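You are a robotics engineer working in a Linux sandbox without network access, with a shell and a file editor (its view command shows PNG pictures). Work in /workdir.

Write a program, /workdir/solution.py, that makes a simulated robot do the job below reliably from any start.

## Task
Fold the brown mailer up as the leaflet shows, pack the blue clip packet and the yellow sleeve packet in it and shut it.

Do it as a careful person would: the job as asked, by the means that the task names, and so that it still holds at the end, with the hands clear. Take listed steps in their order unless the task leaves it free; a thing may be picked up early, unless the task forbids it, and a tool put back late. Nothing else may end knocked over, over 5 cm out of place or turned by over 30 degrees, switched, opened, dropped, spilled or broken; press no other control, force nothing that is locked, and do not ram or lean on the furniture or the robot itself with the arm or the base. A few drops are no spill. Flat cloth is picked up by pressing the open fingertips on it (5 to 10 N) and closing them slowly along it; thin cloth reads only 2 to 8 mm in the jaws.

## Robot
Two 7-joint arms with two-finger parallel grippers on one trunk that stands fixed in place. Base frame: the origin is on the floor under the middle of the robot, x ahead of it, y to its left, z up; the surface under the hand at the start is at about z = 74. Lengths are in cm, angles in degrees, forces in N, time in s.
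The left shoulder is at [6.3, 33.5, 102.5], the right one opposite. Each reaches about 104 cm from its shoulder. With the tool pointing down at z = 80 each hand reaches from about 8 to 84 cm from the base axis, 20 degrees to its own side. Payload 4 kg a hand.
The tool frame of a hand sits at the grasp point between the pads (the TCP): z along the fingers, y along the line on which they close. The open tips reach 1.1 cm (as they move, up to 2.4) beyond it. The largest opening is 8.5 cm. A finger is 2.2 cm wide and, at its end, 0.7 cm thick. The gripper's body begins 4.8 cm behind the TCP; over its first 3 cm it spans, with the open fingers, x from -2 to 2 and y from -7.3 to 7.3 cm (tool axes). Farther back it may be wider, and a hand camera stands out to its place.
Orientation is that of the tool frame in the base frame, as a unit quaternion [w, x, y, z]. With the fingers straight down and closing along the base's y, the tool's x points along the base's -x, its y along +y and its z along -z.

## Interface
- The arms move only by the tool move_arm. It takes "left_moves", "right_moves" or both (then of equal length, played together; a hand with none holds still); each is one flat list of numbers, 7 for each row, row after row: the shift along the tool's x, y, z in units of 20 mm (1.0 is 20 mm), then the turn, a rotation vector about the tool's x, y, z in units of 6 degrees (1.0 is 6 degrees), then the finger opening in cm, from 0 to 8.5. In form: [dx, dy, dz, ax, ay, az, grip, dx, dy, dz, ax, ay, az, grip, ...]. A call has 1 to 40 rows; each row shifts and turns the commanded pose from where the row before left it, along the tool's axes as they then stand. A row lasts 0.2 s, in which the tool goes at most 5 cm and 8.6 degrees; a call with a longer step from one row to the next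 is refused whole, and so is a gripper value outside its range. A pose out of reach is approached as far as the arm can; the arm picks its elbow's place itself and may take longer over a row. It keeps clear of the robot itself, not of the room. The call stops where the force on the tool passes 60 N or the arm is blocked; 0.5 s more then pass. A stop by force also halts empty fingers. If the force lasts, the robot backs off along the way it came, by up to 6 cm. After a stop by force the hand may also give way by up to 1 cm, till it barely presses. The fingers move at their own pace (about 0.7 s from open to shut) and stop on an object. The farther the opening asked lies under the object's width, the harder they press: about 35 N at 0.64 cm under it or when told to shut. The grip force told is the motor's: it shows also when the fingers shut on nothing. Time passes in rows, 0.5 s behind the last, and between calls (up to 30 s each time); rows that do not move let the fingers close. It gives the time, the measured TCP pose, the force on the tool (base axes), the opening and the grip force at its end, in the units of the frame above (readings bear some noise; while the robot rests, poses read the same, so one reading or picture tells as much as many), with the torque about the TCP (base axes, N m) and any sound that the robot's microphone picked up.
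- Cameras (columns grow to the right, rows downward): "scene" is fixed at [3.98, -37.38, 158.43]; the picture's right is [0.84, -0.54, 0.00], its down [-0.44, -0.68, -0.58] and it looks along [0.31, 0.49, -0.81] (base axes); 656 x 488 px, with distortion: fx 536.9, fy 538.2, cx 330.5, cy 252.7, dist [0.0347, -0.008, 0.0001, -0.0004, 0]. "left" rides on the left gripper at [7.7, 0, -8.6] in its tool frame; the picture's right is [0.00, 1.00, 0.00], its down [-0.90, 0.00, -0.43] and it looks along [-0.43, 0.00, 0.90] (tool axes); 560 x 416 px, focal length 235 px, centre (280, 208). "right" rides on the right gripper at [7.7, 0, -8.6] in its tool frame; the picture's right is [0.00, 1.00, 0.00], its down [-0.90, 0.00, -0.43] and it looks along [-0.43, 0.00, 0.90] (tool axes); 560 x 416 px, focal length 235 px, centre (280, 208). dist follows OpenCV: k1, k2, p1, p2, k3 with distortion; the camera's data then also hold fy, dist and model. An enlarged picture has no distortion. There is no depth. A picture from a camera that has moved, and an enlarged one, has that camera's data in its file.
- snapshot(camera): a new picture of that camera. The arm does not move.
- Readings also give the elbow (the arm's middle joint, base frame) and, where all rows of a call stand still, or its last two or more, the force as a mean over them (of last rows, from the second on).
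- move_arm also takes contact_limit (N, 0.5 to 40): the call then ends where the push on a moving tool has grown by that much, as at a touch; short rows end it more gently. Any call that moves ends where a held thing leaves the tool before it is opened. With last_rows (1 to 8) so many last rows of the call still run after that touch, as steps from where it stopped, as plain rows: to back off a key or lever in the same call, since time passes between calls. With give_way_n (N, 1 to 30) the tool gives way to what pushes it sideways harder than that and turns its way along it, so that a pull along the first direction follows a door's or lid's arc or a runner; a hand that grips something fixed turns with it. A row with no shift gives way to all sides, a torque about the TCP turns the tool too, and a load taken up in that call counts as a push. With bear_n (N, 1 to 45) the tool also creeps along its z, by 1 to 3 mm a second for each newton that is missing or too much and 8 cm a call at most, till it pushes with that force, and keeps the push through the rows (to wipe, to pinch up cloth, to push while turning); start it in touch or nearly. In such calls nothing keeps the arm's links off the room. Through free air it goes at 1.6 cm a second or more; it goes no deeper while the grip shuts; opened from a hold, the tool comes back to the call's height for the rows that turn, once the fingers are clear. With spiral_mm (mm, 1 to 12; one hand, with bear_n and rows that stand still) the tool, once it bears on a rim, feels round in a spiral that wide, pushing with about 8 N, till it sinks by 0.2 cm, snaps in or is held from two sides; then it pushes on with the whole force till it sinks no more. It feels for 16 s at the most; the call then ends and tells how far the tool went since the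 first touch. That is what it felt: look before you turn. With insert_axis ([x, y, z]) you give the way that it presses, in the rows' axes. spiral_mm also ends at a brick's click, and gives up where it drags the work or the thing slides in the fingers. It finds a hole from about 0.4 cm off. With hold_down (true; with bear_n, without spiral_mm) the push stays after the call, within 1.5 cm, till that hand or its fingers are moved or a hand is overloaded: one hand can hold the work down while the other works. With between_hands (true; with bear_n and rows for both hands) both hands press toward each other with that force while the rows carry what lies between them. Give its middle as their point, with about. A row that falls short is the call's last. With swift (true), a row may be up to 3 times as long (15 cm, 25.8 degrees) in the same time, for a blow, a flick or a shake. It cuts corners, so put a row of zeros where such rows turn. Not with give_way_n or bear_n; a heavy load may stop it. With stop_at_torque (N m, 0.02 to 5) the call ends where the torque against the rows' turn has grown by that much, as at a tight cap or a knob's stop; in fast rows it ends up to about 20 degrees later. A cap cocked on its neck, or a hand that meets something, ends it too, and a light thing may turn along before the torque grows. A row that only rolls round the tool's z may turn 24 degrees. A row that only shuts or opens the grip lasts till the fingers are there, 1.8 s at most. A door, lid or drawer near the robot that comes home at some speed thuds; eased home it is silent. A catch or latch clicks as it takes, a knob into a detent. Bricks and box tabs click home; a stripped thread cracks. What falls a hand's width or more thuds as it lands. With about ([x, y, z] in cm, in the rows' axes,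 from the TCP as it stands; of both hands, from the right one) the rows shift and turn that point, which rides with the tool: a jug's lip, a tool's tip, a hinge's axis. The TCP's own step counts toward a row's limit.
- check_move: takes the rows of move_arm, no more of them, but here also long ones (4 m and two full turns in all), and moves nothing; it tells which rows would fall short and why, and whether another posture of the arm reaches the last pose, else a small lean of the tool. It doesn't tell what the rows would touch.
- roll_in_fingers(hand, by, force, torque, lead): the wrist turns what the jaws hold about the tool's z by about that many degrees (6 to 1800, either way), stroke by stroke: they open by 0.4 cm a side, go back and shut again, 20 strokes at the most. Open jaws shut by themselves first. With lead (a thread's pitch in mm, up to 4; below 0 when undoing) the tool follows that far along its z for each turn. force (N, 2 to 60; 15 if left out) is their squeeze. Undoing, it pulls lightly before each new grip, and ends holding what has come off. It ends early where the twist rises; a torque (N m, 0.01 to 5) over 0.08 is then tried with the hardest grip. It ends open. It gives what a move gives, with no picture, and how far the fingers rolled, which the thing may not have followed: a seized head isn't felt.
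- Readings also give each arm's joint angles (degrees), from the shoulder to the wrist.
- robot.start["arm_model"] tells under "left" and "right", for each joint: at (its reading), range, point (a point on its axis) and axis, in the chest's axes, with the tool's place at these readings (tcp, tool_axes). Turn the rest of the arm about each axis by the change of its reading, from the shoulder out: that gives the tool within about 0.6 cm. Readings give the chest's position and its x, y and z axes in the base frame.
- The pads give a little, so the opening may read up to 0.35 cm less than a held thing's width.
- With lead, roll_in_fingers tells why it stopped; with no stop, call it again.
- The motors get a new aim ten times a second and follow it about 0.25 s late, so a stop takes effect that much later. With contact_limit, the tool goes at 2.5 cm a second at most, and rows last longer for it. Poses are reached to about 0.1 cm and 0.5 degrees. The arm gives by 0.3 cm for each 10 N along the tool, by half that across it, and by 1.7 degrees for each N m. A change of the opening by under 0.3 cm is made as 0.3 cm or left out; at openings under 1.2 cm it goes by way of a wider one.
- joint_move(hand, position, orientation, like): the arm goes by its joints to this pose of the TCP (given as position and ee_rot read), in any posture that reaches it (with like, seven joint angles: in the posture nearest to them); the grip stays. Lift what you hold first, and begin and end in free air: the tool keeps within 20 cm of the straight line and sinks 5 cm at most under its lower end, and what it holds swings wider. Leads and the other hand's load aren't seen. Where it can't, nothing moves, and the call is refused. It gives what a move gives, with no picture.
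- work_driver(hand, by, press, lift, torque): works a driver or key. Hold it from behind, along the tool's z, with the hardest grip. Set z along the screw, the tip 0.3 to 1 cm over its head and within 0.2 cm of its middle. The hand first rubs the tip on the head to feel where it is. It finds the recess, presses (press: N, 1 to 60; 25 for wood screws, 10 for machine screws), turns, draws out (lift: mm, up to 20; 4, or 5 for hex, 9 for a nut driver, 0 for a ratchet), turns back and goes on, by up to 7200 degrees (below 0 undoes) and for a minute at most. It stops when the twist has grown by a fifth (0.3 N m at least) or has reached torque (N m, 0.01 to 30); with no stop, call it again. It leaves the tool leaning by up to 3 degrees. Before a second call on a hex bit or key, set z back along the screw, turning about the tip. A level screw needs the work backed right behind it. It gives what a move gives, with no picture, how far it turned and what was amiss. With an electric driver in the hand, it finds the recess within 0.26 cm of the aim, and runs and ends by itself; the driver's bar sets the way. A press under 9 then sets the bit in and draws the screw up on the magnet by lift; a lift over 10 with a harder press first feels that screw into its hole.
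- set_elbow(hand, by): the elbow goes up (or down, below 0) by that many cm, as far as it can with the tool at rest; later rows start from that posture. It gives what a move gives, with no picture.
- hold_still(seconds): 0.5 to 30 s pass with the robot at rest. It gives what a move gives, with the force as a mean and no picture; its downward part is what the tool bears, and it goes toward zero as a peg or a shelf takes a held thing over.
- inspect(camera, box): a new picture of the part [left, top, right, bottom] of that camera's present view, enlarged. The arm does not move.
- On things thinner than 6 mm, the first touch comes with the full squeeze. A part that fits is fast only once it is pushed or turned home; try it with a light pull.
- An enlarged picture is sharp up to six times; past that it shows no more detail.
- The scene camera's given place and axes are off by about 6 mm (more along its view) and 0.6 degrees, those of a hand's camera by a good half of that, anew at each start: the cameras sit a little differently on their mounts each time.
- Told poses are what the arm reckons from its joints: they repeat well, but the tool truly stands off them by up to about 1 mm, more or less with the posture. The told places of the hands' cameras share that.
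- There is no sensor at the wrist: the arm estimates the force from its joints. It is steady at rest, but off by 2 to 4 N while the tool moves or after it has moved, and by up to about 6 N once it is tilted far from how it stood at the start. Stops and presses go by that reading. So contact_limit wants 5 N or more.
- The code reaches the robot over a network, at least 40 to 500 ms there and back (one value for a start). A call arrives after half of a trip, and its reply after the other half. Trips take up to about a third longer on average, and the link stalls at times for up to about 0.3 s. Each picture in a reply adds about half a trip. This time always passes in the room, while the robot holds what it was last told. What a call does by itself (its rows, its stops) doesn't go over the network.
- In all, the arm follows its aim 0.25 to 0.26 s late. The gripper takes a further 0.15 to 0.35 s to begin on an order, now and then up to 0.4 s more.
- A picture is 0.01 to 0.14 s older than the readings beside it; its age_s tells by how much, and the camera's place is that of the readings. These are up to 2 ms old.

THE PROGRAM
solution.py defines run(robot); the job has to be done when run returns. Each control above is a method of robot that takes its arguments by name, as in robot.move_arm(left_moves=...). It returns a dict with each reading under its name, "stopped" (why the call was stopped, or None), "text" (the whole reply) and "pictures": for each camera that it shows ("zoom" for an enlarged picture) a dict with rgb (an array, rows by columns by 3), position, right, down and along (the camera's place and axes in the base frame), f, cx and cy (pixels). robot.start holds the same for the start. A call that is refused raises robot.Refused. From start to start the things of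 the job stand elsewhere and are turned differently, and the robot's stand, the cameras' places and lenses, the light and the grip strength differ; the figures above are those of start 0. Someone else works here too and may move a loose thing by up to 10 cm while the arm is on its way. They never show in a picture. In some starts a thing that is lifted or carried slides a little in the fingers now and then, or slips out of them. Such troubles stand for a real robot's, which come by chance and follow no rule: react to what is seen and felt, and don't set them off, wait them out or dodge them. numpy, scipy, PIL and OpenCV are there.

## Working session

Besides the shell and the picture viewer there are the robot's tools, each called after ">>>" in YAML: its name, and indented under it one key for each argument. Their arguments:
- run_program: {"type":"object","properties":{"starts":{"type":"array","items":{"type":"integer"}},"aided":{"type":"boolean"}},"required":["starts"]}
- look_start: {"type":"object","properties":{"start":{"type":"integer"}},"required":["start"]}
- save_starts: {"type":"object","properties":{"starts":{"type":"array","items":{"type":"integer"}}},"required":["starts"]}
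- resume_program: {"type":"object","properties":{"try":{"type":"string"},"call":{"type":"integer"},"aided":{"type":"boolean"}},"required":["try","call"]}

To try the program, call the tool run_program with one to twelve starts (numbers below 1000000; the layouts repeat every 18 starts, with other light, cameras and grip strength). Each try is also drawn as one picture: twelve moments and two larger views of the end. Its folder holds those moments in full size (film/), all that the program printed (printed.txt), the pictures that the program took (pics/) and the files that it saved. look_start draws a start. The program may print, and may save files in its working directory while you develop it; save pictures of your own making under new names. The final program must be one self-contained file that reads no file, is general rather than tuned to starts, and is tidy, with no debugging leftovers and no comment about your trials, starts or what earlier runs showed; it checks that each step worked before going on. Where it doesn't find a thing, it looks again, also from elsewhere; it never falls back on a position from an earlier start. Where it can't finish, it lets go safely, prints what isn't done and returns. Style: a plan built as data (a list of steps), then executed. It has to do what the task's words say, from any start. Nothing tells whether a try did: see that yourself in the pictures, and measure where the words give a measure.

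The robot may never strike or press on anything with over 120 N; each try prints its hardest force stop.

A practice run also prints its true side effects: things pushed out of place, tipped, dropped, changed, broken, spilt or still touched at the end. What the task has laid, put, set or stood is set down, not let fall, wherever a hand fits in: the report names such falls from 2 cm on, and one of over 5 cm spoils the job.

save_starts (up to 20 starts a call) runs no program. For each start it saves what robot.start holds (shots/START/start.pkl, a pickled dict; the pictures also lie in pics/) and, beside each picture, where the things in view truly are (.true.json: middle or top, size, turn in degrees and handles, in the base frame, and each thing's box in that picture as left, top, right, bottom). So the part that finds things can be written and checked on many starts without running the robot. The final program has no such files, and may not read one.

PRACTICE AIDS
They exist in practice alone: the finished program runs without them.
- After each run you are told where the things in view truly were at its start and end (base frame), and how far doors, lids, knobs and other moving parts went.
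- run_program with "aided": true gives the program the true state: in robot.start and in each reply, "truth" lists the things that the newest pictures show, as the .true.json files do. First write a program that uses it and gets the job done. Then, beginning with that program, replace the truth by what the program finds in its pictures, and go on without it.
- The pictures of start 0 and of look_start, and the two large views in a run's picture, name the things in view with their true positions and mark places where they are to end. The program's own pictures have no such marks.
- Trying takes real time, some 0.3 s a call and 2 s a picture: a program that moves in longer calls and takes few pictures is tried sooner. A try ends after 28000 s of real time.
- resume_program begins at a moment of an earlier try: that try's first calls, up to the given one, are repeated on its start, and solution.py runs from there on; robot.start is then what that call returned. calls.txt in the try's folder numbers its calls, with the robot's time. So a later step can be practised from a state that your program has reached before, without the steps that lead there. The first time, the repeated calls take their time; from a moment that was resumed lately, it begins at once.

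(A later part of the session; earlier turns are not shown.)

```bash
cd /workdir; wc -l src/*; ls runs | tail -5; ls runs/*061* ; cat dev/sum.sh
```

```text
  150 src/1_geometry.py
   90 src/2_card.py
  147 src/3_hands.py
   96 src/4a_views.py
  197 src/4b_fit.py
  158 src/4c_eyes.py
   94 src/5_place.py
  148 src/6_job.py
  464 src/7_steps.py
  107 src/8_plan.py
 1651 total
061_start64
061_start66
061_start67
061_start69
061_start71
runs/061_start54:
calls.txt
film
film.png
log.txt
pics
printed.txt
shot_001.png
shot_007.png
shot_008.png
shot_009.png
shot_010.png
shot_011.png
shot_013.png
shot_015.png
shot_016.png
shot_018.png
shot_021.png
shot_028.png
shot_029.png
shot_031.png
shot_034.png
shot_041.png
shot_042.png
shot_044.png
shot_048.png
shot_052.png
shot_054.png
shot_056.png
shot_058.png
shot_059.png
shot_060.png
shot_061.png
shot_063.png
shot_067.png
shot_071.png
shot_073.png
shot_075.png
shot_077.png
shot_078.png
shot_079.png
shot_080.png
shot_082.png
shot_086.png
shot_090.png
shot_092.png
shot_094.png
shot_096.png
shot_097.png
shot_098.png
shot_099.png
shots.pkl
solution.py
state_00.pkl
state_01.pkl
state_02.pkl
state_03.pkl

runs/061_start55:
calls.txt
film
film.png
log.txt
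pics
printed.txt
shot_001.png
shot_006.png
shot_007.png
shot_008.png
shot_009.png
shot_010.png
shot_012.png
shot_014.png
shot_015.png
shot_017.png
shot_020.png
shot_027.png
shot_028.png
shot_030.png
shot_033.png
shot_038.png
shot_039.png
shot_041.png
shot_044.png
shot_047.png
shot_049.png
shot_051.png
shot_053.png
shot_054.png
shot_055.png
shot_056.png
shot_058.png
shot_061.png
shot_084.png
shot_085.png
shot_087.png
shot_090.png
shot_101.png
shot_102.png
shot_104.png
shot_106.png
shot_111.png
shot_112.png
shot_114.png
shot_117.png
shot_131.png
shot_132.png
shot_134.png
shot_137.png
shot_151.png
shot_152.png
shot_154.png
shot_157.png
shot_169.png
shot_170.png
shot_172.png
shot_175.png
shot_206.png
shot_207.png
shot_209.png
shot_212.png
shot_245.png
shot_246.png
shot_248.png
shot_251.png
shot_275.png
shot_276.png
shot_278.png
shot_281.png
shot_289.png
shot_290.png
shot_292.png
shot_295.png
shot_306.png
shot_307.png
shot_309.png
shot_312.png
shot_322.png
shot_323.png
shot_325.png
shot_330.png
shot_332.png
shot_339.png
shot_340.png
shot_342.png
shot_347.png
shot_349.png
shot_356.png
shot_357.png
shot_359.png
shot_362.png
shot_383.png
shot_384.png
shots.pkl
solution.py
state_00.pkl
state_01.pkl
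state_02.pkl
state_03.pkl
state_04.pkl
state_05.pkl
state_06.pkl
state_07.pkl
state_08.pkl
state_09.pkl
state_10.pkl
state_11.pkl
state_12.pkl
state_13.pkl
state_14.pkl
state_15.pkl
state_16.pkl

runs/061_start56:
calls.txt
film
film.png
log.txt
pics
printed.txt
shot_001.png
shot_006.png
shot_007.png
shot_008.png
shot_009.png
shot_010.png
shot_012.png
shot_014.png
shot_015.png
shot_017.png
shot_020.png
shot_026.png
shot_027.png
shot_029.png
shot_032.png
shot_038.png
shot_039.png
shot_041.png
shot_045.png
shot_048.png
shot_050.png
shot_052.png
shot_054.png
shot_055.png
shot_056.png
shot_057.png
shot_059.png
shot_062.png
shot_065.png
shot_067.png
shot_069.png
shot_071.png
shot_072.png
shot_073.png
shot_074.png
shot_076.png
shot_079.png
shot_082.png
shot_084.png
shot_086.png
shot_088.png
shot_089.png
shot_090.png
shot_091.png
shots.pkl
solution.py
state_00.pkl
state_01.pkl
state_02.pkl
state_03.pkl

runs/061_start58:
calls.txt
film
film.png
log.txt
pics
printed.txt
shot_001.png
shot_006.png
shot_007.png
shot_008.png
shot_009.png
shot_010.png
shot_012.png
shot_014.png
shot_015.png
shot_017.png
shot_021.png
shot_025.png
shot_027.png
shot_029.png
shot_031.png
shot_032.png
shot_033.png
shot_034.png
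shot_036.png
shot_039.png
shot_062.png
shot_063.png
shot_065.png
shot_068.png
shot_079.png
shot_080.png
shot_082.png
shot_084.png
shot_089.png
shot_090.png
shot_092.png
shot_095.png
shot_109.png
shot_110.png
shot_112.png
shot_115.png
shot_129.png
shot_130.png
shot_132.png
shot_135.png
shot_148.png
shot_149.png
shot_151.png
shot_154.png
shot_186.png
shot_187.png
shot_189.png
shot_192.png
shot_222.png
shot_223.png
shot_225.png
shot_228.png
shot_236.png
shot_237.png
shot_239.png
shot_242.png
shot_253.png
shot_254.png
shot_256.png
shot_259.png
shot_269.png
shot_270.png
shot_272.png
shot_277.png
shot_279.png
shot_286.png
shot_287.png
shot_289.png
shot_294.png
shot_296.png
shot_303.png
shot_304.png
shot_306.png
shot_309.png
shot_329.png
shot_330.png
shots.pkl
solution.py
state_00.pkl
state_01.pkl
state_02.pkl
state_03.pkl
state_04.pkl
state_05.pkl
state_06.pkl
state_07.pkl
state_08.pkl
state_09.pkl
state_10.pkl
state_11.pkl
state_12.pkl
state_13.pkl
state_14.pkl
state_15.pkl
state_16.pkl

runs/061_start59:
calls.txt
film
film.png
log.txt
pics
printed.txt
shot_001.png
shot_006.png
shot_007.png
shot_008.png
shot_009.png
shot_010.png
shot_012.png
shot_014.png
shot_015.png
shot_017.png
shot_020.png
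shot_023.png
shot_025.png
shot_027.png
shot_029.png
shot_030.png
shot_031.png
shot_032.png
shot_034.png
shot_037.png
shot_061.png
shot_062.png
shot_064.png
shot_067.png
shot_077.png
shot_078.png
shot_080.png
shot_082.png
shot_087.png
shot_088.png
shot_090.png
shot_093.png
shot_107.png
shot_108.png
shot_110.png
shot_113.png
shot_127.png
shot_128.png
shot_130.png
shot_133.png
shot_145.png
shot_146.png
shot_148.png
shot_151.png
shot_181.png
shot_182.png
shot_184.png
shot_187.png
shot_218.png
shot_219.png
shot_221.png
shot_224.png
shot_232.png
shot_233.png
shot_235.png
shot_238.png
shot_249.png
shot_250.png
shot_252.png
shot_255.png
shot_265.png
shot_266.png
shot_268.png
shot_273.png
shot_275.png
shot_282.png
shot_283.png
shot_285.png
shot_290.png
shot_292.png
shot_299.png
shot_300.png
shot_302.png
shot_305.png
shot_325.png
shot_326.png
shots.pkl
solution.py
state_00.pkl
state_01.pkl
state_02.pkl
state_03.pkl
state_04.pkl
state_05.pkl
state_06.pkl
state_07.pkl
state_08.pkl
state_09.pkl
state_10.pkl
state_11.pkl
state_12.pkl
state_13.pkl
state_14.pkl
state_15.pkl
state_16.pkl

runs/061_start60:
calls.txt
film
film.png
log.txt
pics
printed.txt
shot_001.png
shot_006.png
shot_007.png
shot_008.png
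shot_009.png
shot_010.png
shot_012.png
shot_014.png
shot_015.png
shot_017.png
shot_020.png
shot_023.png
shot_025.png
shot_027.png
shot_029.png
shot_030.png
shot_031.png
shot_032.png
shot_034.png
shot_037.png
shot_060.png
shot_061.png
shot_063.png
shot_066.png
shot_076.png
shot_077.png
shot_079.png
shot_081.png
shot_086.png
shot_087.png
shot_089.png
shot_092.png
shot_106.png
shot_107.png
shot_109.png
shot_112.png
shot_126.png
shot_127.png
shot_129.png
shot_132.png
shot_145.png
shot_146.png
shot_148.png
shot_151.png
shot_182.png
shot_183.png
shot_185.png
shot_188.png
shot_219.png
shot_220.png
shot_222.png
shot_225.png
shot_233.png
shot_234.png
shot_236.png
shot_239.png
shot_250.png
shot_251.png
shot_253.png
shot_256.png
shot_266.png
shot_267.png
shot_269.png
shot_274.png
shot_276.png
shot_283.png
shot_284.png
shot_286.png
shot_291.png
shot_293.png
shot_303.png
shot_304.png
shot_306.png
shot_308.png
shot_313.png
shot_314.png
shot_316.png
shot_321.png
shot_323.png
shot_330.png
shot_331.png
shot_333.png
shot_336.png
shot_347.png
shot_348.png
shot_350.png
shot_353.png
shot_367.png
shot_368.png
shot_370.png
shot_373.png
shot_389.png
shot_390.png
shots.pkl
solution.py
state_00.pkl
state_01.pkl
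state_02.pkl
state_03.pkl
state_04.pkl
state_05.pkl
state_06.pkl
state_07.pkl
state_08.pkl
state_09.pkl
state_10.pkl
state_11.pkl
state_12.pkl
state_13.pkl
state_14.pkl
state_15.pkl

runs/061_start62:
calls.txt
film
film.png
log.txt
pics
printed.txt
shot_001.png
shot_007.png
shot_008.png
shot_009.png
shot_010.png
shot_011.png
shot_013.png
shot_015.png
shot_016.png
shot_018.png
shot_022.png
shot_026.png
shot_028.png
shot_030.png
shot_032.png
shot_033.png
shot_034.png
shot_035.png
shot_037.png
shot_040.png
shot_064.png
shot_065.png
shot_067.png
shot_070.png
shot_081.png
shot_082.png
shot_084.png
shot_086.png
shot_091.png
shot_092.png
shot_094.png
shot_097.png
shot_111.png
shot_112.png
shot_114.png
shot_117.png
shot_131.png
shot_132.png
shot_134.png
shot_137.png
shot_150.png
shot_151.png
shot_153.png
shot_156.png
shot_187.png
shot_188.png
shot_190.png
shot_193.png
shot_224.png
shot_225.png
shot_227.png
shot_230.png
shot_238.png
shot_239.png
shot_241.png
shot_244.png
shot_255.png
shot_256.png
shot_258.png
shot_261.png
shot_271.png
shot_272.png
shot_274.png
shot_276.png
shot_282.png
shot_283.png
shot_285.png
shot_291.png
shot_292.png
shot_294.png
shot_300.png
shot_301.png
shot_303.png
shot_309.png
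shot_310.png
shot_312.png
shot_317.png
shot_319.png
shot_326.png
shot_327.png
shot_329.png
shot_334.png
shot_336.png
shot_344.png
shot_345.png
shot_347.png
shot_350.png
shot_371.png
shot_372.png
shots.pkl
solution.py
state_00.pkl
state_01.pkl
state_02.pkl
state_03.pkl
state_04.pkl
state_05.pkl
state_06.pkl
state_07.pkl
state_08.pkl
state_09.pkl
state_10.pkl
state_11.pkl
state_12.pkl
state_13.pkl
state_14.pkl
state_15.pkl
state_16.pkl

runs/061_start64:
calls.txt
film
film.png
log.txt
pics
printed.txt
shot_001.png
shot_006.png
shot_007.png
shot_008.png
shot_009.png
shot_010.png
shot_012.png
shot_014.png
shot_015.png
shot_017.png
shot_020.png
shot_026.png
shot_027.png
shot_029.png
shot_032.png
shot_035.png
shot_037.png
shot_039.png
shot_041.png
shot_042.png
shot_043.png
shot_044.png
shot_046.png
shot_049.png
shot_072.png
shot_073.png
shot_075.png
shot_078.png
shot_089.png
shot_090.png
shot_092.png
shot_094.png
shot_099.png
shot_100.png
shot_102.png
shot_105.png
shot_119.png
shot_120.png
shot_122.png
shot_125.png
shot_139.png
shot_140.png
shot_142.png
shot_145.png
shot_158.png
shot_159.png
shot_161.png
shot_164.png
shot_196.png
shot_197.png
shot_199.png
shot_202.png
shot_233.png
shot_234.png
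shot_236.png
shot_239.png
shot_247.png
shot_248.png
shot_250.png
shot_253.png
shot_264.png
shot_265.png
shot_267.png
shot_270.png
shot_281.png
shot_282.png
shot_284.png
shot_290.png
shot_291.png
shot_293.png
shot_295.png
shot_301.png
shot_302.png
shot_304.png
shot_311.png
shot_312.png
shot_314.png
shot_320.png
shot_321.png
shot_323.png
shot_329.png
shot_330.png
shots.pkl
solution.py
state_00.pkl
state_01.pkl
state_02.pkl
state_03.pkl
state_04.pkl
state_05.pkl
state_06.pkl
state_07.pkl
state_08.pkl
state_09.pkl
state_10.pkl
state_11.pkl
state_12.pkl
state_13.pkl

runs/061_start66:
calls.txt
film
film.png
log.txt
pics
printed.txt
shot_001.png
shot_006.png
shot_007.png
shot_008.png
shot_009.png
shot_010.png
shot_012.png
shot_014.png
shot_015.png
shot_017.png
shot_020.png
shot_026.png
shot_027.png
shot_029.png
shot_032.png
shot_035.png
shot_037.png
shot_039.png
shot_041.png
shot_042.png
shot_043.png
shot_044.png
shot_046.png
shot_049.png
shot_072.png
shot_073.png
shot_075.png
shot_078.png
shot_089.png
shot_090.png
shot_092.png
shot_094.png
shot_099.png
shot_100.png
shot_102.png
shot_105.png
shot_119.png
shot_120.png
shot_122.png
shot_125.png
shot_139.png
shot_140.png
shot_142.png
shot_145.png
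shot_158.png
shot_159.png
shot_161.png
shot_164.png
shot_195.png
shot_196.png
shot_198.png
shot_201.png
shot_232.png
shot_233.png
shot_235.png
shot_238.png
shot_246.png
shot_247.png
shot_249.png
shot_252.png
shot_263.png
shot_264.png
shot_266.png
shot_269.png
shot_279.png
shot_280.png
shot_282.png
shot_287.png
shot_289.png
shot_296.png
shot_297.png
shot_299.png
shot_301.png
shot_303.png
shot_308.png
shot_310.png
shot_317.png
shot_318.png
shot_320.png
shot_323.png
shot_343.png
shot_344.png
shots.pkl
solution.py
state_00.pkl
state_01.pkl
state_02.pkl
state_03.pkl
state_04.pkl
state_05.pkl
state_06.pkl
state_07.pkl
state_08.pkl
state_09.pkl
state_10.pkl
state_11.pkl
state_12.pkl
state_13.pkl
state_14.pkl
state_15.pkl
state_16.pkl

runs/061_start67:
calls.txt
film
film.png
log.txt
pics
printed.txt
shot_001.png
shot_006.png
shot_007.png
shot_008.png
shot_009.png
shot_010.png
shot_012.png
shot_014.png
shot_015.png
shot_017.png
shot_020.png
shot_023.png
shot_025.png
shot_027.png
shot_029.png
shot_030.png
shot_031.png
shot_032.png
shot_034.png
shot_037.png
shot_060.png
shot_061.png
shot_063.png
shot_066.png
shot_076.png
shot_077.png
shot_079.png
shot_081.png
shot_086.png
shot_087.png
shot_089.png
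shot_092.png
shot_106.png
shot_107.png
shot_109.png
shot_112.png
shot_126.png
shot_127.png
shot_129.png
shot_132.png
shot_145.png
shot_146.png
shot_148.png
shot_151.png
shot_182.png
shot_183.png
shot_185.png
shot_188.png
shot_218.png
shot_219.png
shot_221.png
shot_224.png
shot_233.png
shot_234.png
shot_236.png
shot_239.png
shot_250.png
shot_251.png
shot_253.png
shot_256.png
shot_267.png
shot_268.png
shot_270.png
shot_272.png
shot_278.png
shot_279.png
shot_281.png
shot_287.png
shot_288.png
shot_290.png
shot_295.png
shot_297.png
shot_305.png
shot_306.png
shot_308.png
shot_310.png
shot_312.png
shot_314.png
shot_316.png
shot_321.png
shot_322.png
shot_324.png
shot_326.png
shot_328.png
shot_330.png
shot_332.png
shot_337.png
shot_338.png
shot_340.png
shot_342.png
shot_344.png
shot_346.png
shot_348.png
shot_353.png
shot_354.png
shot_356.png
shot_358.png
shot_360.png
shot_362.png
shot_364.png
shot_369.png
shot_370.png
shot_372.png
shot_374.png
shot_376.png
shot_378.png
shot_380.png
shot_385.png
shot_386.png
shots.pkl
solution.py
state_00.pkl
state_01.pkl
state_02.pkl
state_03.pkl
state_04.pkl
state_05.pkl
state_06.pkl
state_07.pkl
state_08.pkl
state_09.pkl
state_10.pkl
state_11.pkl
state_12.pkl
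state_13.pkl
state_14.pkl

runs/061_start69:
calls.txt
film
film.png
log.txt
pics
printed.txt
shot_001.png
shot_006.png
shot_007.png
shot_008.png
shot_009.png
shot_010.png
shot_012.png
shot_014.png
shot_015.png
shot_017.png
shot_020.png
shot_023.png
shot_025.png
shot_027.png
shot_029.png
shot_030.png
shot_031.png
shot_032.png
shot_034.png
shot_037.png
shot_061.png
shot_062.png
shot_064.png
shot_067.png
shot_077.png
shot_078.png
shot_080.png
shot_082.png
shot_087.png
shot_088.png
shot_090.png
shot_093.png
shot_107.png
shot_108.png
shot_110.png
shot_113.png
shot_127.png
shot_128.png
shot_130.png
shot_133.png
shot_146.png
shot_147.png
shot_149.png
shot_152.png
shot_184.png
shot_185.png
shot_187.png
shot_190.png
shot_221.png
shot_222.png
shot_224.png
shot_227.png
shot_235.png
shot_236.png
shot_238.png
shot_241.png
shot_252.png
shot_253.png
shot_255.png
shot_258.png
shot_268.png
shot_269.png
shot_271.png
shot_276.png
shot_278.png
shot_285.png
shot_286.png
shot_288.png
shot_293.png
shot_295.png
shot_302.png
shot_303.png
shot_305.png
shot_308.png
shot_328.png
shot_329.png
shots.pkl
solution.py
state_00.pkl
state_01.pkl
state_02.pkl
state_03.pkl
state_04.pkl
state_05.pkl
state_06.pkl
state_07.pkl
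state_08.pkl
state_09.pkl
state_10.pkl
state_11.pkl
state_12.pkl
state_13.pkl
state_14.pkl
state_15.pkl
state_16.pkl

runs/061_start71:
calls.txt
film
film.png
log.txt
pics
printed.txt
shot_001.png
shot_006.png
shot_007.png
shot_008.png
shot_009.png
shot_010.png
shot_012.png
shot_014.png
shot_015.png
shot_017.png
shot_020.png
shot_027.png
shot_028.png
shot_030.png
shot_033.png
shot_039.png
shot_040.png
shot_042.png
shot_045.png
shot_048.png
shot_050.png
shot_052.png
shot_054.png
shot_055.png
shot_056.png
shot_057.png
shot_059.png
shot_062.png
shot_086.png
shot_087.png
shot_089.png
shot_092.png
shot_102.png
shot_103.png
shot_105.png
shot_107.png
shot_112.png
shot_113.png
shot_115.png
shot_118.png
shot_132.png
shot_133.png
shot_135.png
shot_138.png
shot_152.png
shot_153.png
shot_155.png
shot_158.png
shot_171.png
shot_172.png
shot_174.png
shot_177.png
shot_209.png
shot_210.png
shot_212.png
shot_215.png
shot_247.png
shot_248.png
shot_250.png
shot_253.png
shot_261.png
shot_262.png
shot_264.png
shot_267.png
shot_278.png
shot_279.png
shot_281.png
shot_284.png
shot_294.png
shot_295.png
shot_297.png
shot_299.png
shot_305.png
shot_306.png
shot_308.png
shot_310.png
shot_316.png
shot_317.png
shot_319.png
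shot_324.png
shot_326.png
shot_333.png
shot_334.png
shot_336.png
shot_341.png
shot_343.png
shot_353.png
shot_354.png
shot_356.png
shot_361.png
shot_363.png
shot_370.png
shot_371.png
shot_373.png
shot_376.png
shot_396.png
shot_397.png
shots.pkl
solution.py
state_00.pkl
state_01.pkl
state_02.pkl
state_03.pkl
state_04.pkl
state_05.pkl
state_06.pkl
state_07.pkl
state_08.pkl
state_09.pkl
state_10.pkl
state_11.pkl
state_12.pkl
state_13.pkl
state_14.pkl
state_15.pkl
state_16.pkl
#!/bin/bash
# sum.sh FIRST [LAST]: retries, failures, real stops and notes
for d in /workdir/runs/*; do n=$(basename $d); if [ $((10#${n%%_*})) -ge $1 ] && [ $((10#${n%%_*})) -le ${2:-999} ]; then echo "--- $n"; grep "^=\|^!\|STOP\|NOTE" $d/log.txt | grep -v " x0 ok\| x1 ok\|held thing left\|heard: click\|changed by as much" | sed 's/ F(.*\(STOP\|NOTE\)/ \1/; s/out of reach, approached as far as the arm can//; s/ (1 is at the shoulder)//' | cut -c1-${W:-150}; fi; done
```

```bash
cd /workdir; cat src/1_geometry.py src/2_card.py src/3_hands.py
```

```text
"""Folds a flat mailer blank into a box, packs the two packets in it and shuts it.

Lengths are in cm, angles in degrees, forces in N. Work on the mailer is laid out in its own frame:
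the origin is on the table under the middle of its base, u points to the lid, v to the left, z up.
"""
import re
from collections import namedtuple
from functools import cached_property, partial

import cv2
import numpy as np
from scipy.ndimage import map_coordinates
from scipy.optimize import least_squares
from scipy.spatial.transform import Rotation

X, Y, Z = np.eye(3)
TABLE = 74.0
SIDES = {'left': 1, 'right': -1}


class Mishap(Exception):
    """A step cannot go on as it was planned."""


# ---------------------------------------------------------------------------------------------------
# Geometry

def cos(angle):
    return np.cos(np.radians(angle))


def sin(angle):
    return np.sin(np.radians(angle))


def unit(vector):
    return np.asarray(vector, float) / np.linalg.norm(vector)


def wrapped(angle, period=360):
    return (angle + period / 2) % period - period / 2


def rot(axis, angle):
    """The matrix of a turn about a unit axis."""
    x, y, z = axis
    cross = np.array([[0, -z, y], [z, 0, -x], [-y, x, 0]])
    return np.eye(3) + sin(angle) * cross + (1 - cos(angle)) * cross @ cross


def turn_between(first, second):
    """The rotation vector that takes one set of axes to another, in the axes of the first."""
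    return np.degrees(Rotation.from_matrix(first.T @ second).as_rotvec())


def blend(first, second, share):
    return first @ Rotation.from_rotvec(np.radians(turn_between(first, second)) * share).as_matrix()


def lean(azimuth, tilt):
    """The direction that leans from the vertical toward an azimuth."""
    return np.array([sin(tilt) * cos(azimuth), sin(tilt) * sin(azimuth), cos(tilt)])


def slope(angle):
    """The direction that rises from u, seen from the mailer's right side."""
    return np.array([cos(angle), 0, sin(angle)])


def aim(to_wrist, to_camera):
    """Tool axes, from the direction of the wrist and the side that the camera is on."""
    z = -unit(to_wrist)
    x = unit(to_camera - z * (z @ to_camera))
    return np.column_stack([x, np.cross(z, x), z])


def overhang(grip):
    """How far the fingertips stand beyond the TCP at an opening."""
    return np.sqrt(5.75 ** 2 - (grip / 2 - 0.57) ** 2) - 3.32


class Pose:
    """The point midway between the fingertips, the tool's axes and the opening."""

    def __init__(self, tip, axes, grip=0.0):
        self.tip, self.axes, self.grip = np.array(tip, float), axes, float(grip)

    @property
    def tcp(self):
        return self.tip - self.axes[:, 2] * overhang(self.grip)

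    @property
    def wrist(self):
        return self.tcp - self.axes[:, 2] * 31

    def moved(self, u, v, z):
        return Pose(self.tip + [u, v, z], self.axes, self.grip)

    def raised(self, height):
        return self.moved(0, 0, height)

    def backed(self, distance):
        return self.moved(*(-distance * self.axes[:, 2]))

    def opened(self, grip):
        return Pose(self.tip, self.axes, grip)

    def toward(self, other, share):
        return Pose(self.tip + (other.tip - self.tip) * share, blend(self.axes, other.axes, share),
                    self.grip + (other.grip - self.grip) * share)


class Frame:
    """A place and heading on a level surface."""

    def __init__(self, x=0.0, y=0.0, yaw=0.0, z=TABLE):
        self.x, self.y, self.yaw, self.z = x, y, yaw, z

    @property
    def origin(self):
        return np.array([self.x, self.y, self.z])

    @property
    def axes(self):
        return rot(Z, self.yaw)

    def to_base(self, points):
        return np.asarray(points) @ self.axes.T + self.origin

    def from_base(self, points):
        return (points - self.origin) @ self.axes

    def pose_to_base(self, pose):
        return Pose(self.to_base(pose.tip), self.axes @ pose.axes, pose.grip)

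    def pose_from_base(self, pose):
        return Pose(self.from_base(pose.tip), self.axes.T @ pose.axes, pose.grip)

    def toward(self, other, share):
        return Frame(self.x + (other.x - self.x) * share, self.y + (other.y - self.y) * share,
                     self.yaw + (other.yaw - self.yaw) * share, self.z)

    def copy(self):
        return Frame(self.x, self.y, self.yaw, self.z)

    def distance(self, other):
        return np.hypot(self.x - other.x, self.y - other.y)


BASE = Frame(z=0.0)


# ---------------------------------------------------------------------------------------------------
# The things of the job

CARD = 0.28
Panel = namedtuple('Panel', 'parent hinge axis outline')
Box = namedtuple('Box', 'length width height')
PACKETS = {'blue': Box(8.2, 5.0, 1.7), 'yellow': Box(7.8, 4.6, 1.7)}
BOARD = Box(15.0, 22.0, 1.4)


def blank_panels():
    """The panels of the flat blank, each after the one that it hangs on."""
    def across(half):
        return half + [(u, -v) for u, v in half[::-1]]

    def along(half):
        return half + [(-u, v) for u, v in half[::-1]]

    notch = [(-11.05 + 1.05 * cos(a), 1.05 * sin(a)) for a in (90, 60, 30, 5)]
    corner = [(23.95 + 2.3 * sin(a), 4.9 + 2.3 * cos(a)) for a in (0, 22, 45, 68, 90)]
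    ear = [(5.46, 8.48), (5.46, 12.85), (5.85, 13.22), (9.2, 13.22), (10.65, 10.75), (10.85, 8.48)]
    wing = [(11.4, 7.7), (11.55, 8.6), (12, 9.6), (12.85, 10.6), (14, 11.6), (15.5, 12.62),
            (18.65, 12.62), (20.35, 7.7)]
    panels = {
        'base': Panel(None, None, None, across([(-5.16, 8.83), (5.16, 8.83)])),
        'front': Panel('base', (-5.16, 0), Y, across([(-5.16, 8.5), (-11.05, 8.5)] + notch)),
        'back': Panel('base', (5.16, 0), -Y, across([(5.16, 8.5), (11.06, 8.5)])),
        'lid': Panel('back', (11.06, 0), -Y, across([(11.06, 7.7), (21.02, 7.7)])),
        'flap': Panel('lid', (21.02, 0), -Y, across([(21.02, 7.2)] + corner)),
    }
    for side, sign in SIDES.items():
        for name, parent, outline in (
                ('front ear', 'front', [(-u, v) for u, v in ear]),
                ('back ear', 'back', ear),
                ('wing', 'lid', wing),
                ('outer', 'base', along([(5.28, 8.83), (5.28, 14.74)])),
                ('top', f'{side} outer', along([(4.87, 14.74), (4.87, 15.41)])),
                ('inner', f'{side} top', along([(4.85, 15.41), (4.58, 21.12), (0.95, 21.12), (0.8, 21.42)]))):
            panels[f'{side} {name}'] = Panel(parent, (0, sign * outline[0][1]), sign * X,
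                                             [(u, sign * v) for u, v in outline])
    return panels


PANELS = blank_panels()
CREASES = [name for name in PANELS if name != 'base']


def folded(angles):
    """Each panel's turn and shift from the flat blank, for the given angles of the creases."""
    places = {'base': (np.eye(3), np.zeros(3))}
    for name in CREASES:
        panel = PANELS[name]
        axes, shift = places[panel.parent]
        hinge = np.array([*panel.hinge, CARD / 2])
        fold = rot(panel.axis, angles.get(name, 0))
        places[name] = (axes @ fold, axes @ (hinge - fold @ hinge) + shift)
    return places


def outside(panel, angles, u, v):
    """Where a point of the blank's underside has gone, and the normal there."""
    axes, shift = folded(angles)[panel]
    return axes @ [u, v, 0] + shift, -axes[:, 2]


class Mailer(Frame):
    """Where the mailer lies and how far each crease is folded."""

    def __init__(self, x=0.0, y=0.0, yaw=0.0, angles=()):
        super().__init__(x, y, yaw)
        self.angles = {**dict.fromkeys(CREASES, 0.0), **dict(angles)}

    def put_at(self, frame):
        self.x, self.y, self.yaw = frame.x, frame.y, frame.yaw

    def copy(self, changes=()):
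        return Mailer(self.x, self.y, self.yaw, {**self.angles, **dict(changes)})

    def side_angles(self, side):
        return [self.angles[f'{side} {part}'] for part in ('outer', 'top', 'inner')]

    @property
    def lid_hinge(self):
        return np.array([5.16, 0, CARD / 2]) + 5.9 * slope(self.angles['back'])

    @property
    def lid_slope(self):
        return self.angles['back'] + self.angles['lid']


# ---------------------------------------------------------------------------------------------------
# The hands

OPEN = 8.5
FINGER_WIDTH, FINGER_END = 2.2, 0.7
CAMERA_PLACE = np.array([7.7, 0, -8.6])
SHOULDERS = {side: np.array([6.3, 33.5 * sign, 102.5]) for side, sign in SIDES.items()}
ELBOW_OUT = {'left': [-70, 32, -82, 110, 2, 60, -5], 'right': [-20, 38, -70, 94, 12, 50, 140]}


class Slip(Mishap):
    """What was held has left the fingers."""


class Link:
    """Calls the robot and keeps its latest readings."""

    def __init__(self, robot):
        self.robot = robot
        self.readings = dict(robot.start)

    def call(self, control, **arguments):
        try:
            reply = getattr(self.robot, control)(**arguments)
        except self.robot.Refused as refusal:
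            raise Mishap(f'{control} was refused: {refusal}') from refusal
        self.readings.update(reply)
        return reply


class Hand:
    """One arm. Poses are given in the mailer's frame unless another frame is named."""

    def __init__(self, link, name, mailer):
        self.link, self.name, self.sign, self.mailer = link, name, SIDES[name], mailer
        self.target = self.measured()

    def reading(self, what):
        return self.link.readings[f'{self.name}_{what}']

    def measured(self):
        w, x, y, z = self.reading('ee_rot')
        axes = Rotation.from_quat([x, y, z, w]).as_matrix()
        grip = np.clip(self.reading('grip_width'), 0, OPEN)
        return Pose(self.reading('position') + axes[:, 2] * overhang(grip), axes, grip)

    def settle(self):
        """Takes the measured pose as the one that the next rows start from."""
        now, grip = self.measured(), self.target.grip
        self.target = Pose(now.tcp + now.axes[:, 2] * overhang(grip), now.axes, grip)

    @property
    def pose(self):
        return self.mailer.pose_from_base(self.target)

    def go(self, *poses, frame=None, step=4.2, turn=8.2, wait=0, carrying=False, **options):
        """Moves through poses in rows of at most `step` and `turn`. Tells whether it met a contact limit."""
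        path = self._path([(frame or self.mailer).pose_to_base(pose) for pose in poses], step, turn)
        path += path[-1:] * wait
        while path:
            reply = self.link.call('move_arm', **{f'{self.name}_moves': self._rows(path[:40])}, **options)
            why = reply['stopped']
            if why and 'left the tool' in why:
                row = int(re.search(r'row (\d+)', why).group(1))
                self.target = path[row - 1]
                self.settle()
                if carrying:
                    raise Slip(f'the {self.name} hand lost what it held')
                path = self._path(path[row - 1:], step, turn)
                continue
            self.target, path = path[:40][-1], path[40:]
            short = np.linalg.norm(self.measured().tcp - self.target.tcp) > 2.5
            if why or short or 'bear_n' in options:
                self.settle()
            if why and 'contact_limit' in options:
                return True
            if why or short and 'bear_n' not in options:
                raise Mishap(f'the {self.name} hand stopped: {why or "it fell short"}')
        return False

    def _path(self, poses, step, turn):
        path, last = [], self.target
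        for pose in poses:
            need = max(np.linalg.norm(pose.tcp - last.tcp) / step, np.linalg.norm(pose.tip - last.tip) / step,
                       np.linalg.norm(turn_between(last.axes, pose.axes)) / turn,
                       abs(pose.grip - last.grip) / 2.2)
            count = max(1, int(np.ceil(need - 1e-6)))
            path += [last.toward(pose, (i + 1) / count) for i in range(count)]
            last = pose
        return path

    def _rows(self, path):
        rows, last = [], self.target
        for pose in path:
            rows += [*last.axes.T @ (pose.tcp - last.tcp) / 2, *turn_between(last.axes, pose.axes) / 6,
                     np.clip(pose.grip, 0, OPEN)]
            last = pose
        return [float(number) for number in rows]

    def press(self, direction, force, rows, **options):
        self.go(self.pose, wait=rows, bear_n=force, insert_axis=list(self.pose.axes.T @ direction), **options)

    @property
    def elbow_swing(self):
        """How far the elbow has swung from above the arm toward its own side."""
        shoulder = SHOULDERS[self.name]
        arm, elbow = unit(self.measured().wrist - shoulder), self.reading('elbow') - shoulder
        up = unit(Z - arm * arm[2])
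        return self.sign * np.degrees(np.arctan2(elbow @ np.cross(up, arm), elbow @ up))

    def swing_to(self, pose):
        """Goes to a pose of the base frame by the joints, with the elbow out to its own side."""
        x, y, z, w = Rotation.from_matrix(pose.axes).as_quat()
        self.link.call('joint_move', hand=self.name, position=list(pose.tcp), orientation=[w, x, y, z],
                       like=ELBOW_OUT[self.name])
        self.target = self.measured()


def placing(point, at, axes, grip=0.0):
    """The pose that has a point of the tool (counted from the fingertips) at a place."""
    return Pose(at - axes @ point, axes, grip)


def touching(point, normal, axes, grip=0.0, finger=0):
    """The pose that has the shut fingertips, or the tip of one finger (+1 or -1), on a face."""
    span = finger * (grip / 2 + np.array([0, FINGER_END])) if finger else (-FINGER_END, FINGER_END)
    corners = np.array([(x * FINGER_WIDTH / 2, y, 0) for x in (-1, 1) for y in span])
    middle = corners.mean(0)
    clearance = (-(corners - middle) @ axes.T @ normal).max()
    return placing(middle, point + normal * clearance, axes, grip)


def viewpoint(eye, target, to_camera):
    """The pose whose camera, at `eye`, has the target in the part of its view that the fingers leave clear."""
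    axes = aim(np.subtract(eye, target), to_camera) @ rot(Y, 10)
    return Pose(eye + axes @ (overhang(OPEN) * Z - CAMERA_PLACE), axes, OPEN)


def strain(side, wrist, margin=0.0):
    """How far places of a wrist lie outside the room in which its arm works well."""
    reach = np.linalg.norm(wrist - SHOULDERS[side], axis=-1)
    other = SHOULDERS['left' if side == 'right' else 'right']
    apart = np.linalg.norm((wrist - other)[..., :2], axis=-1)
    return sum(np.maximum(0, excess + margin)
               for excess in (29 - reach, reach - 68, 21 - apart, 5 - wrist[..., 0]))
```

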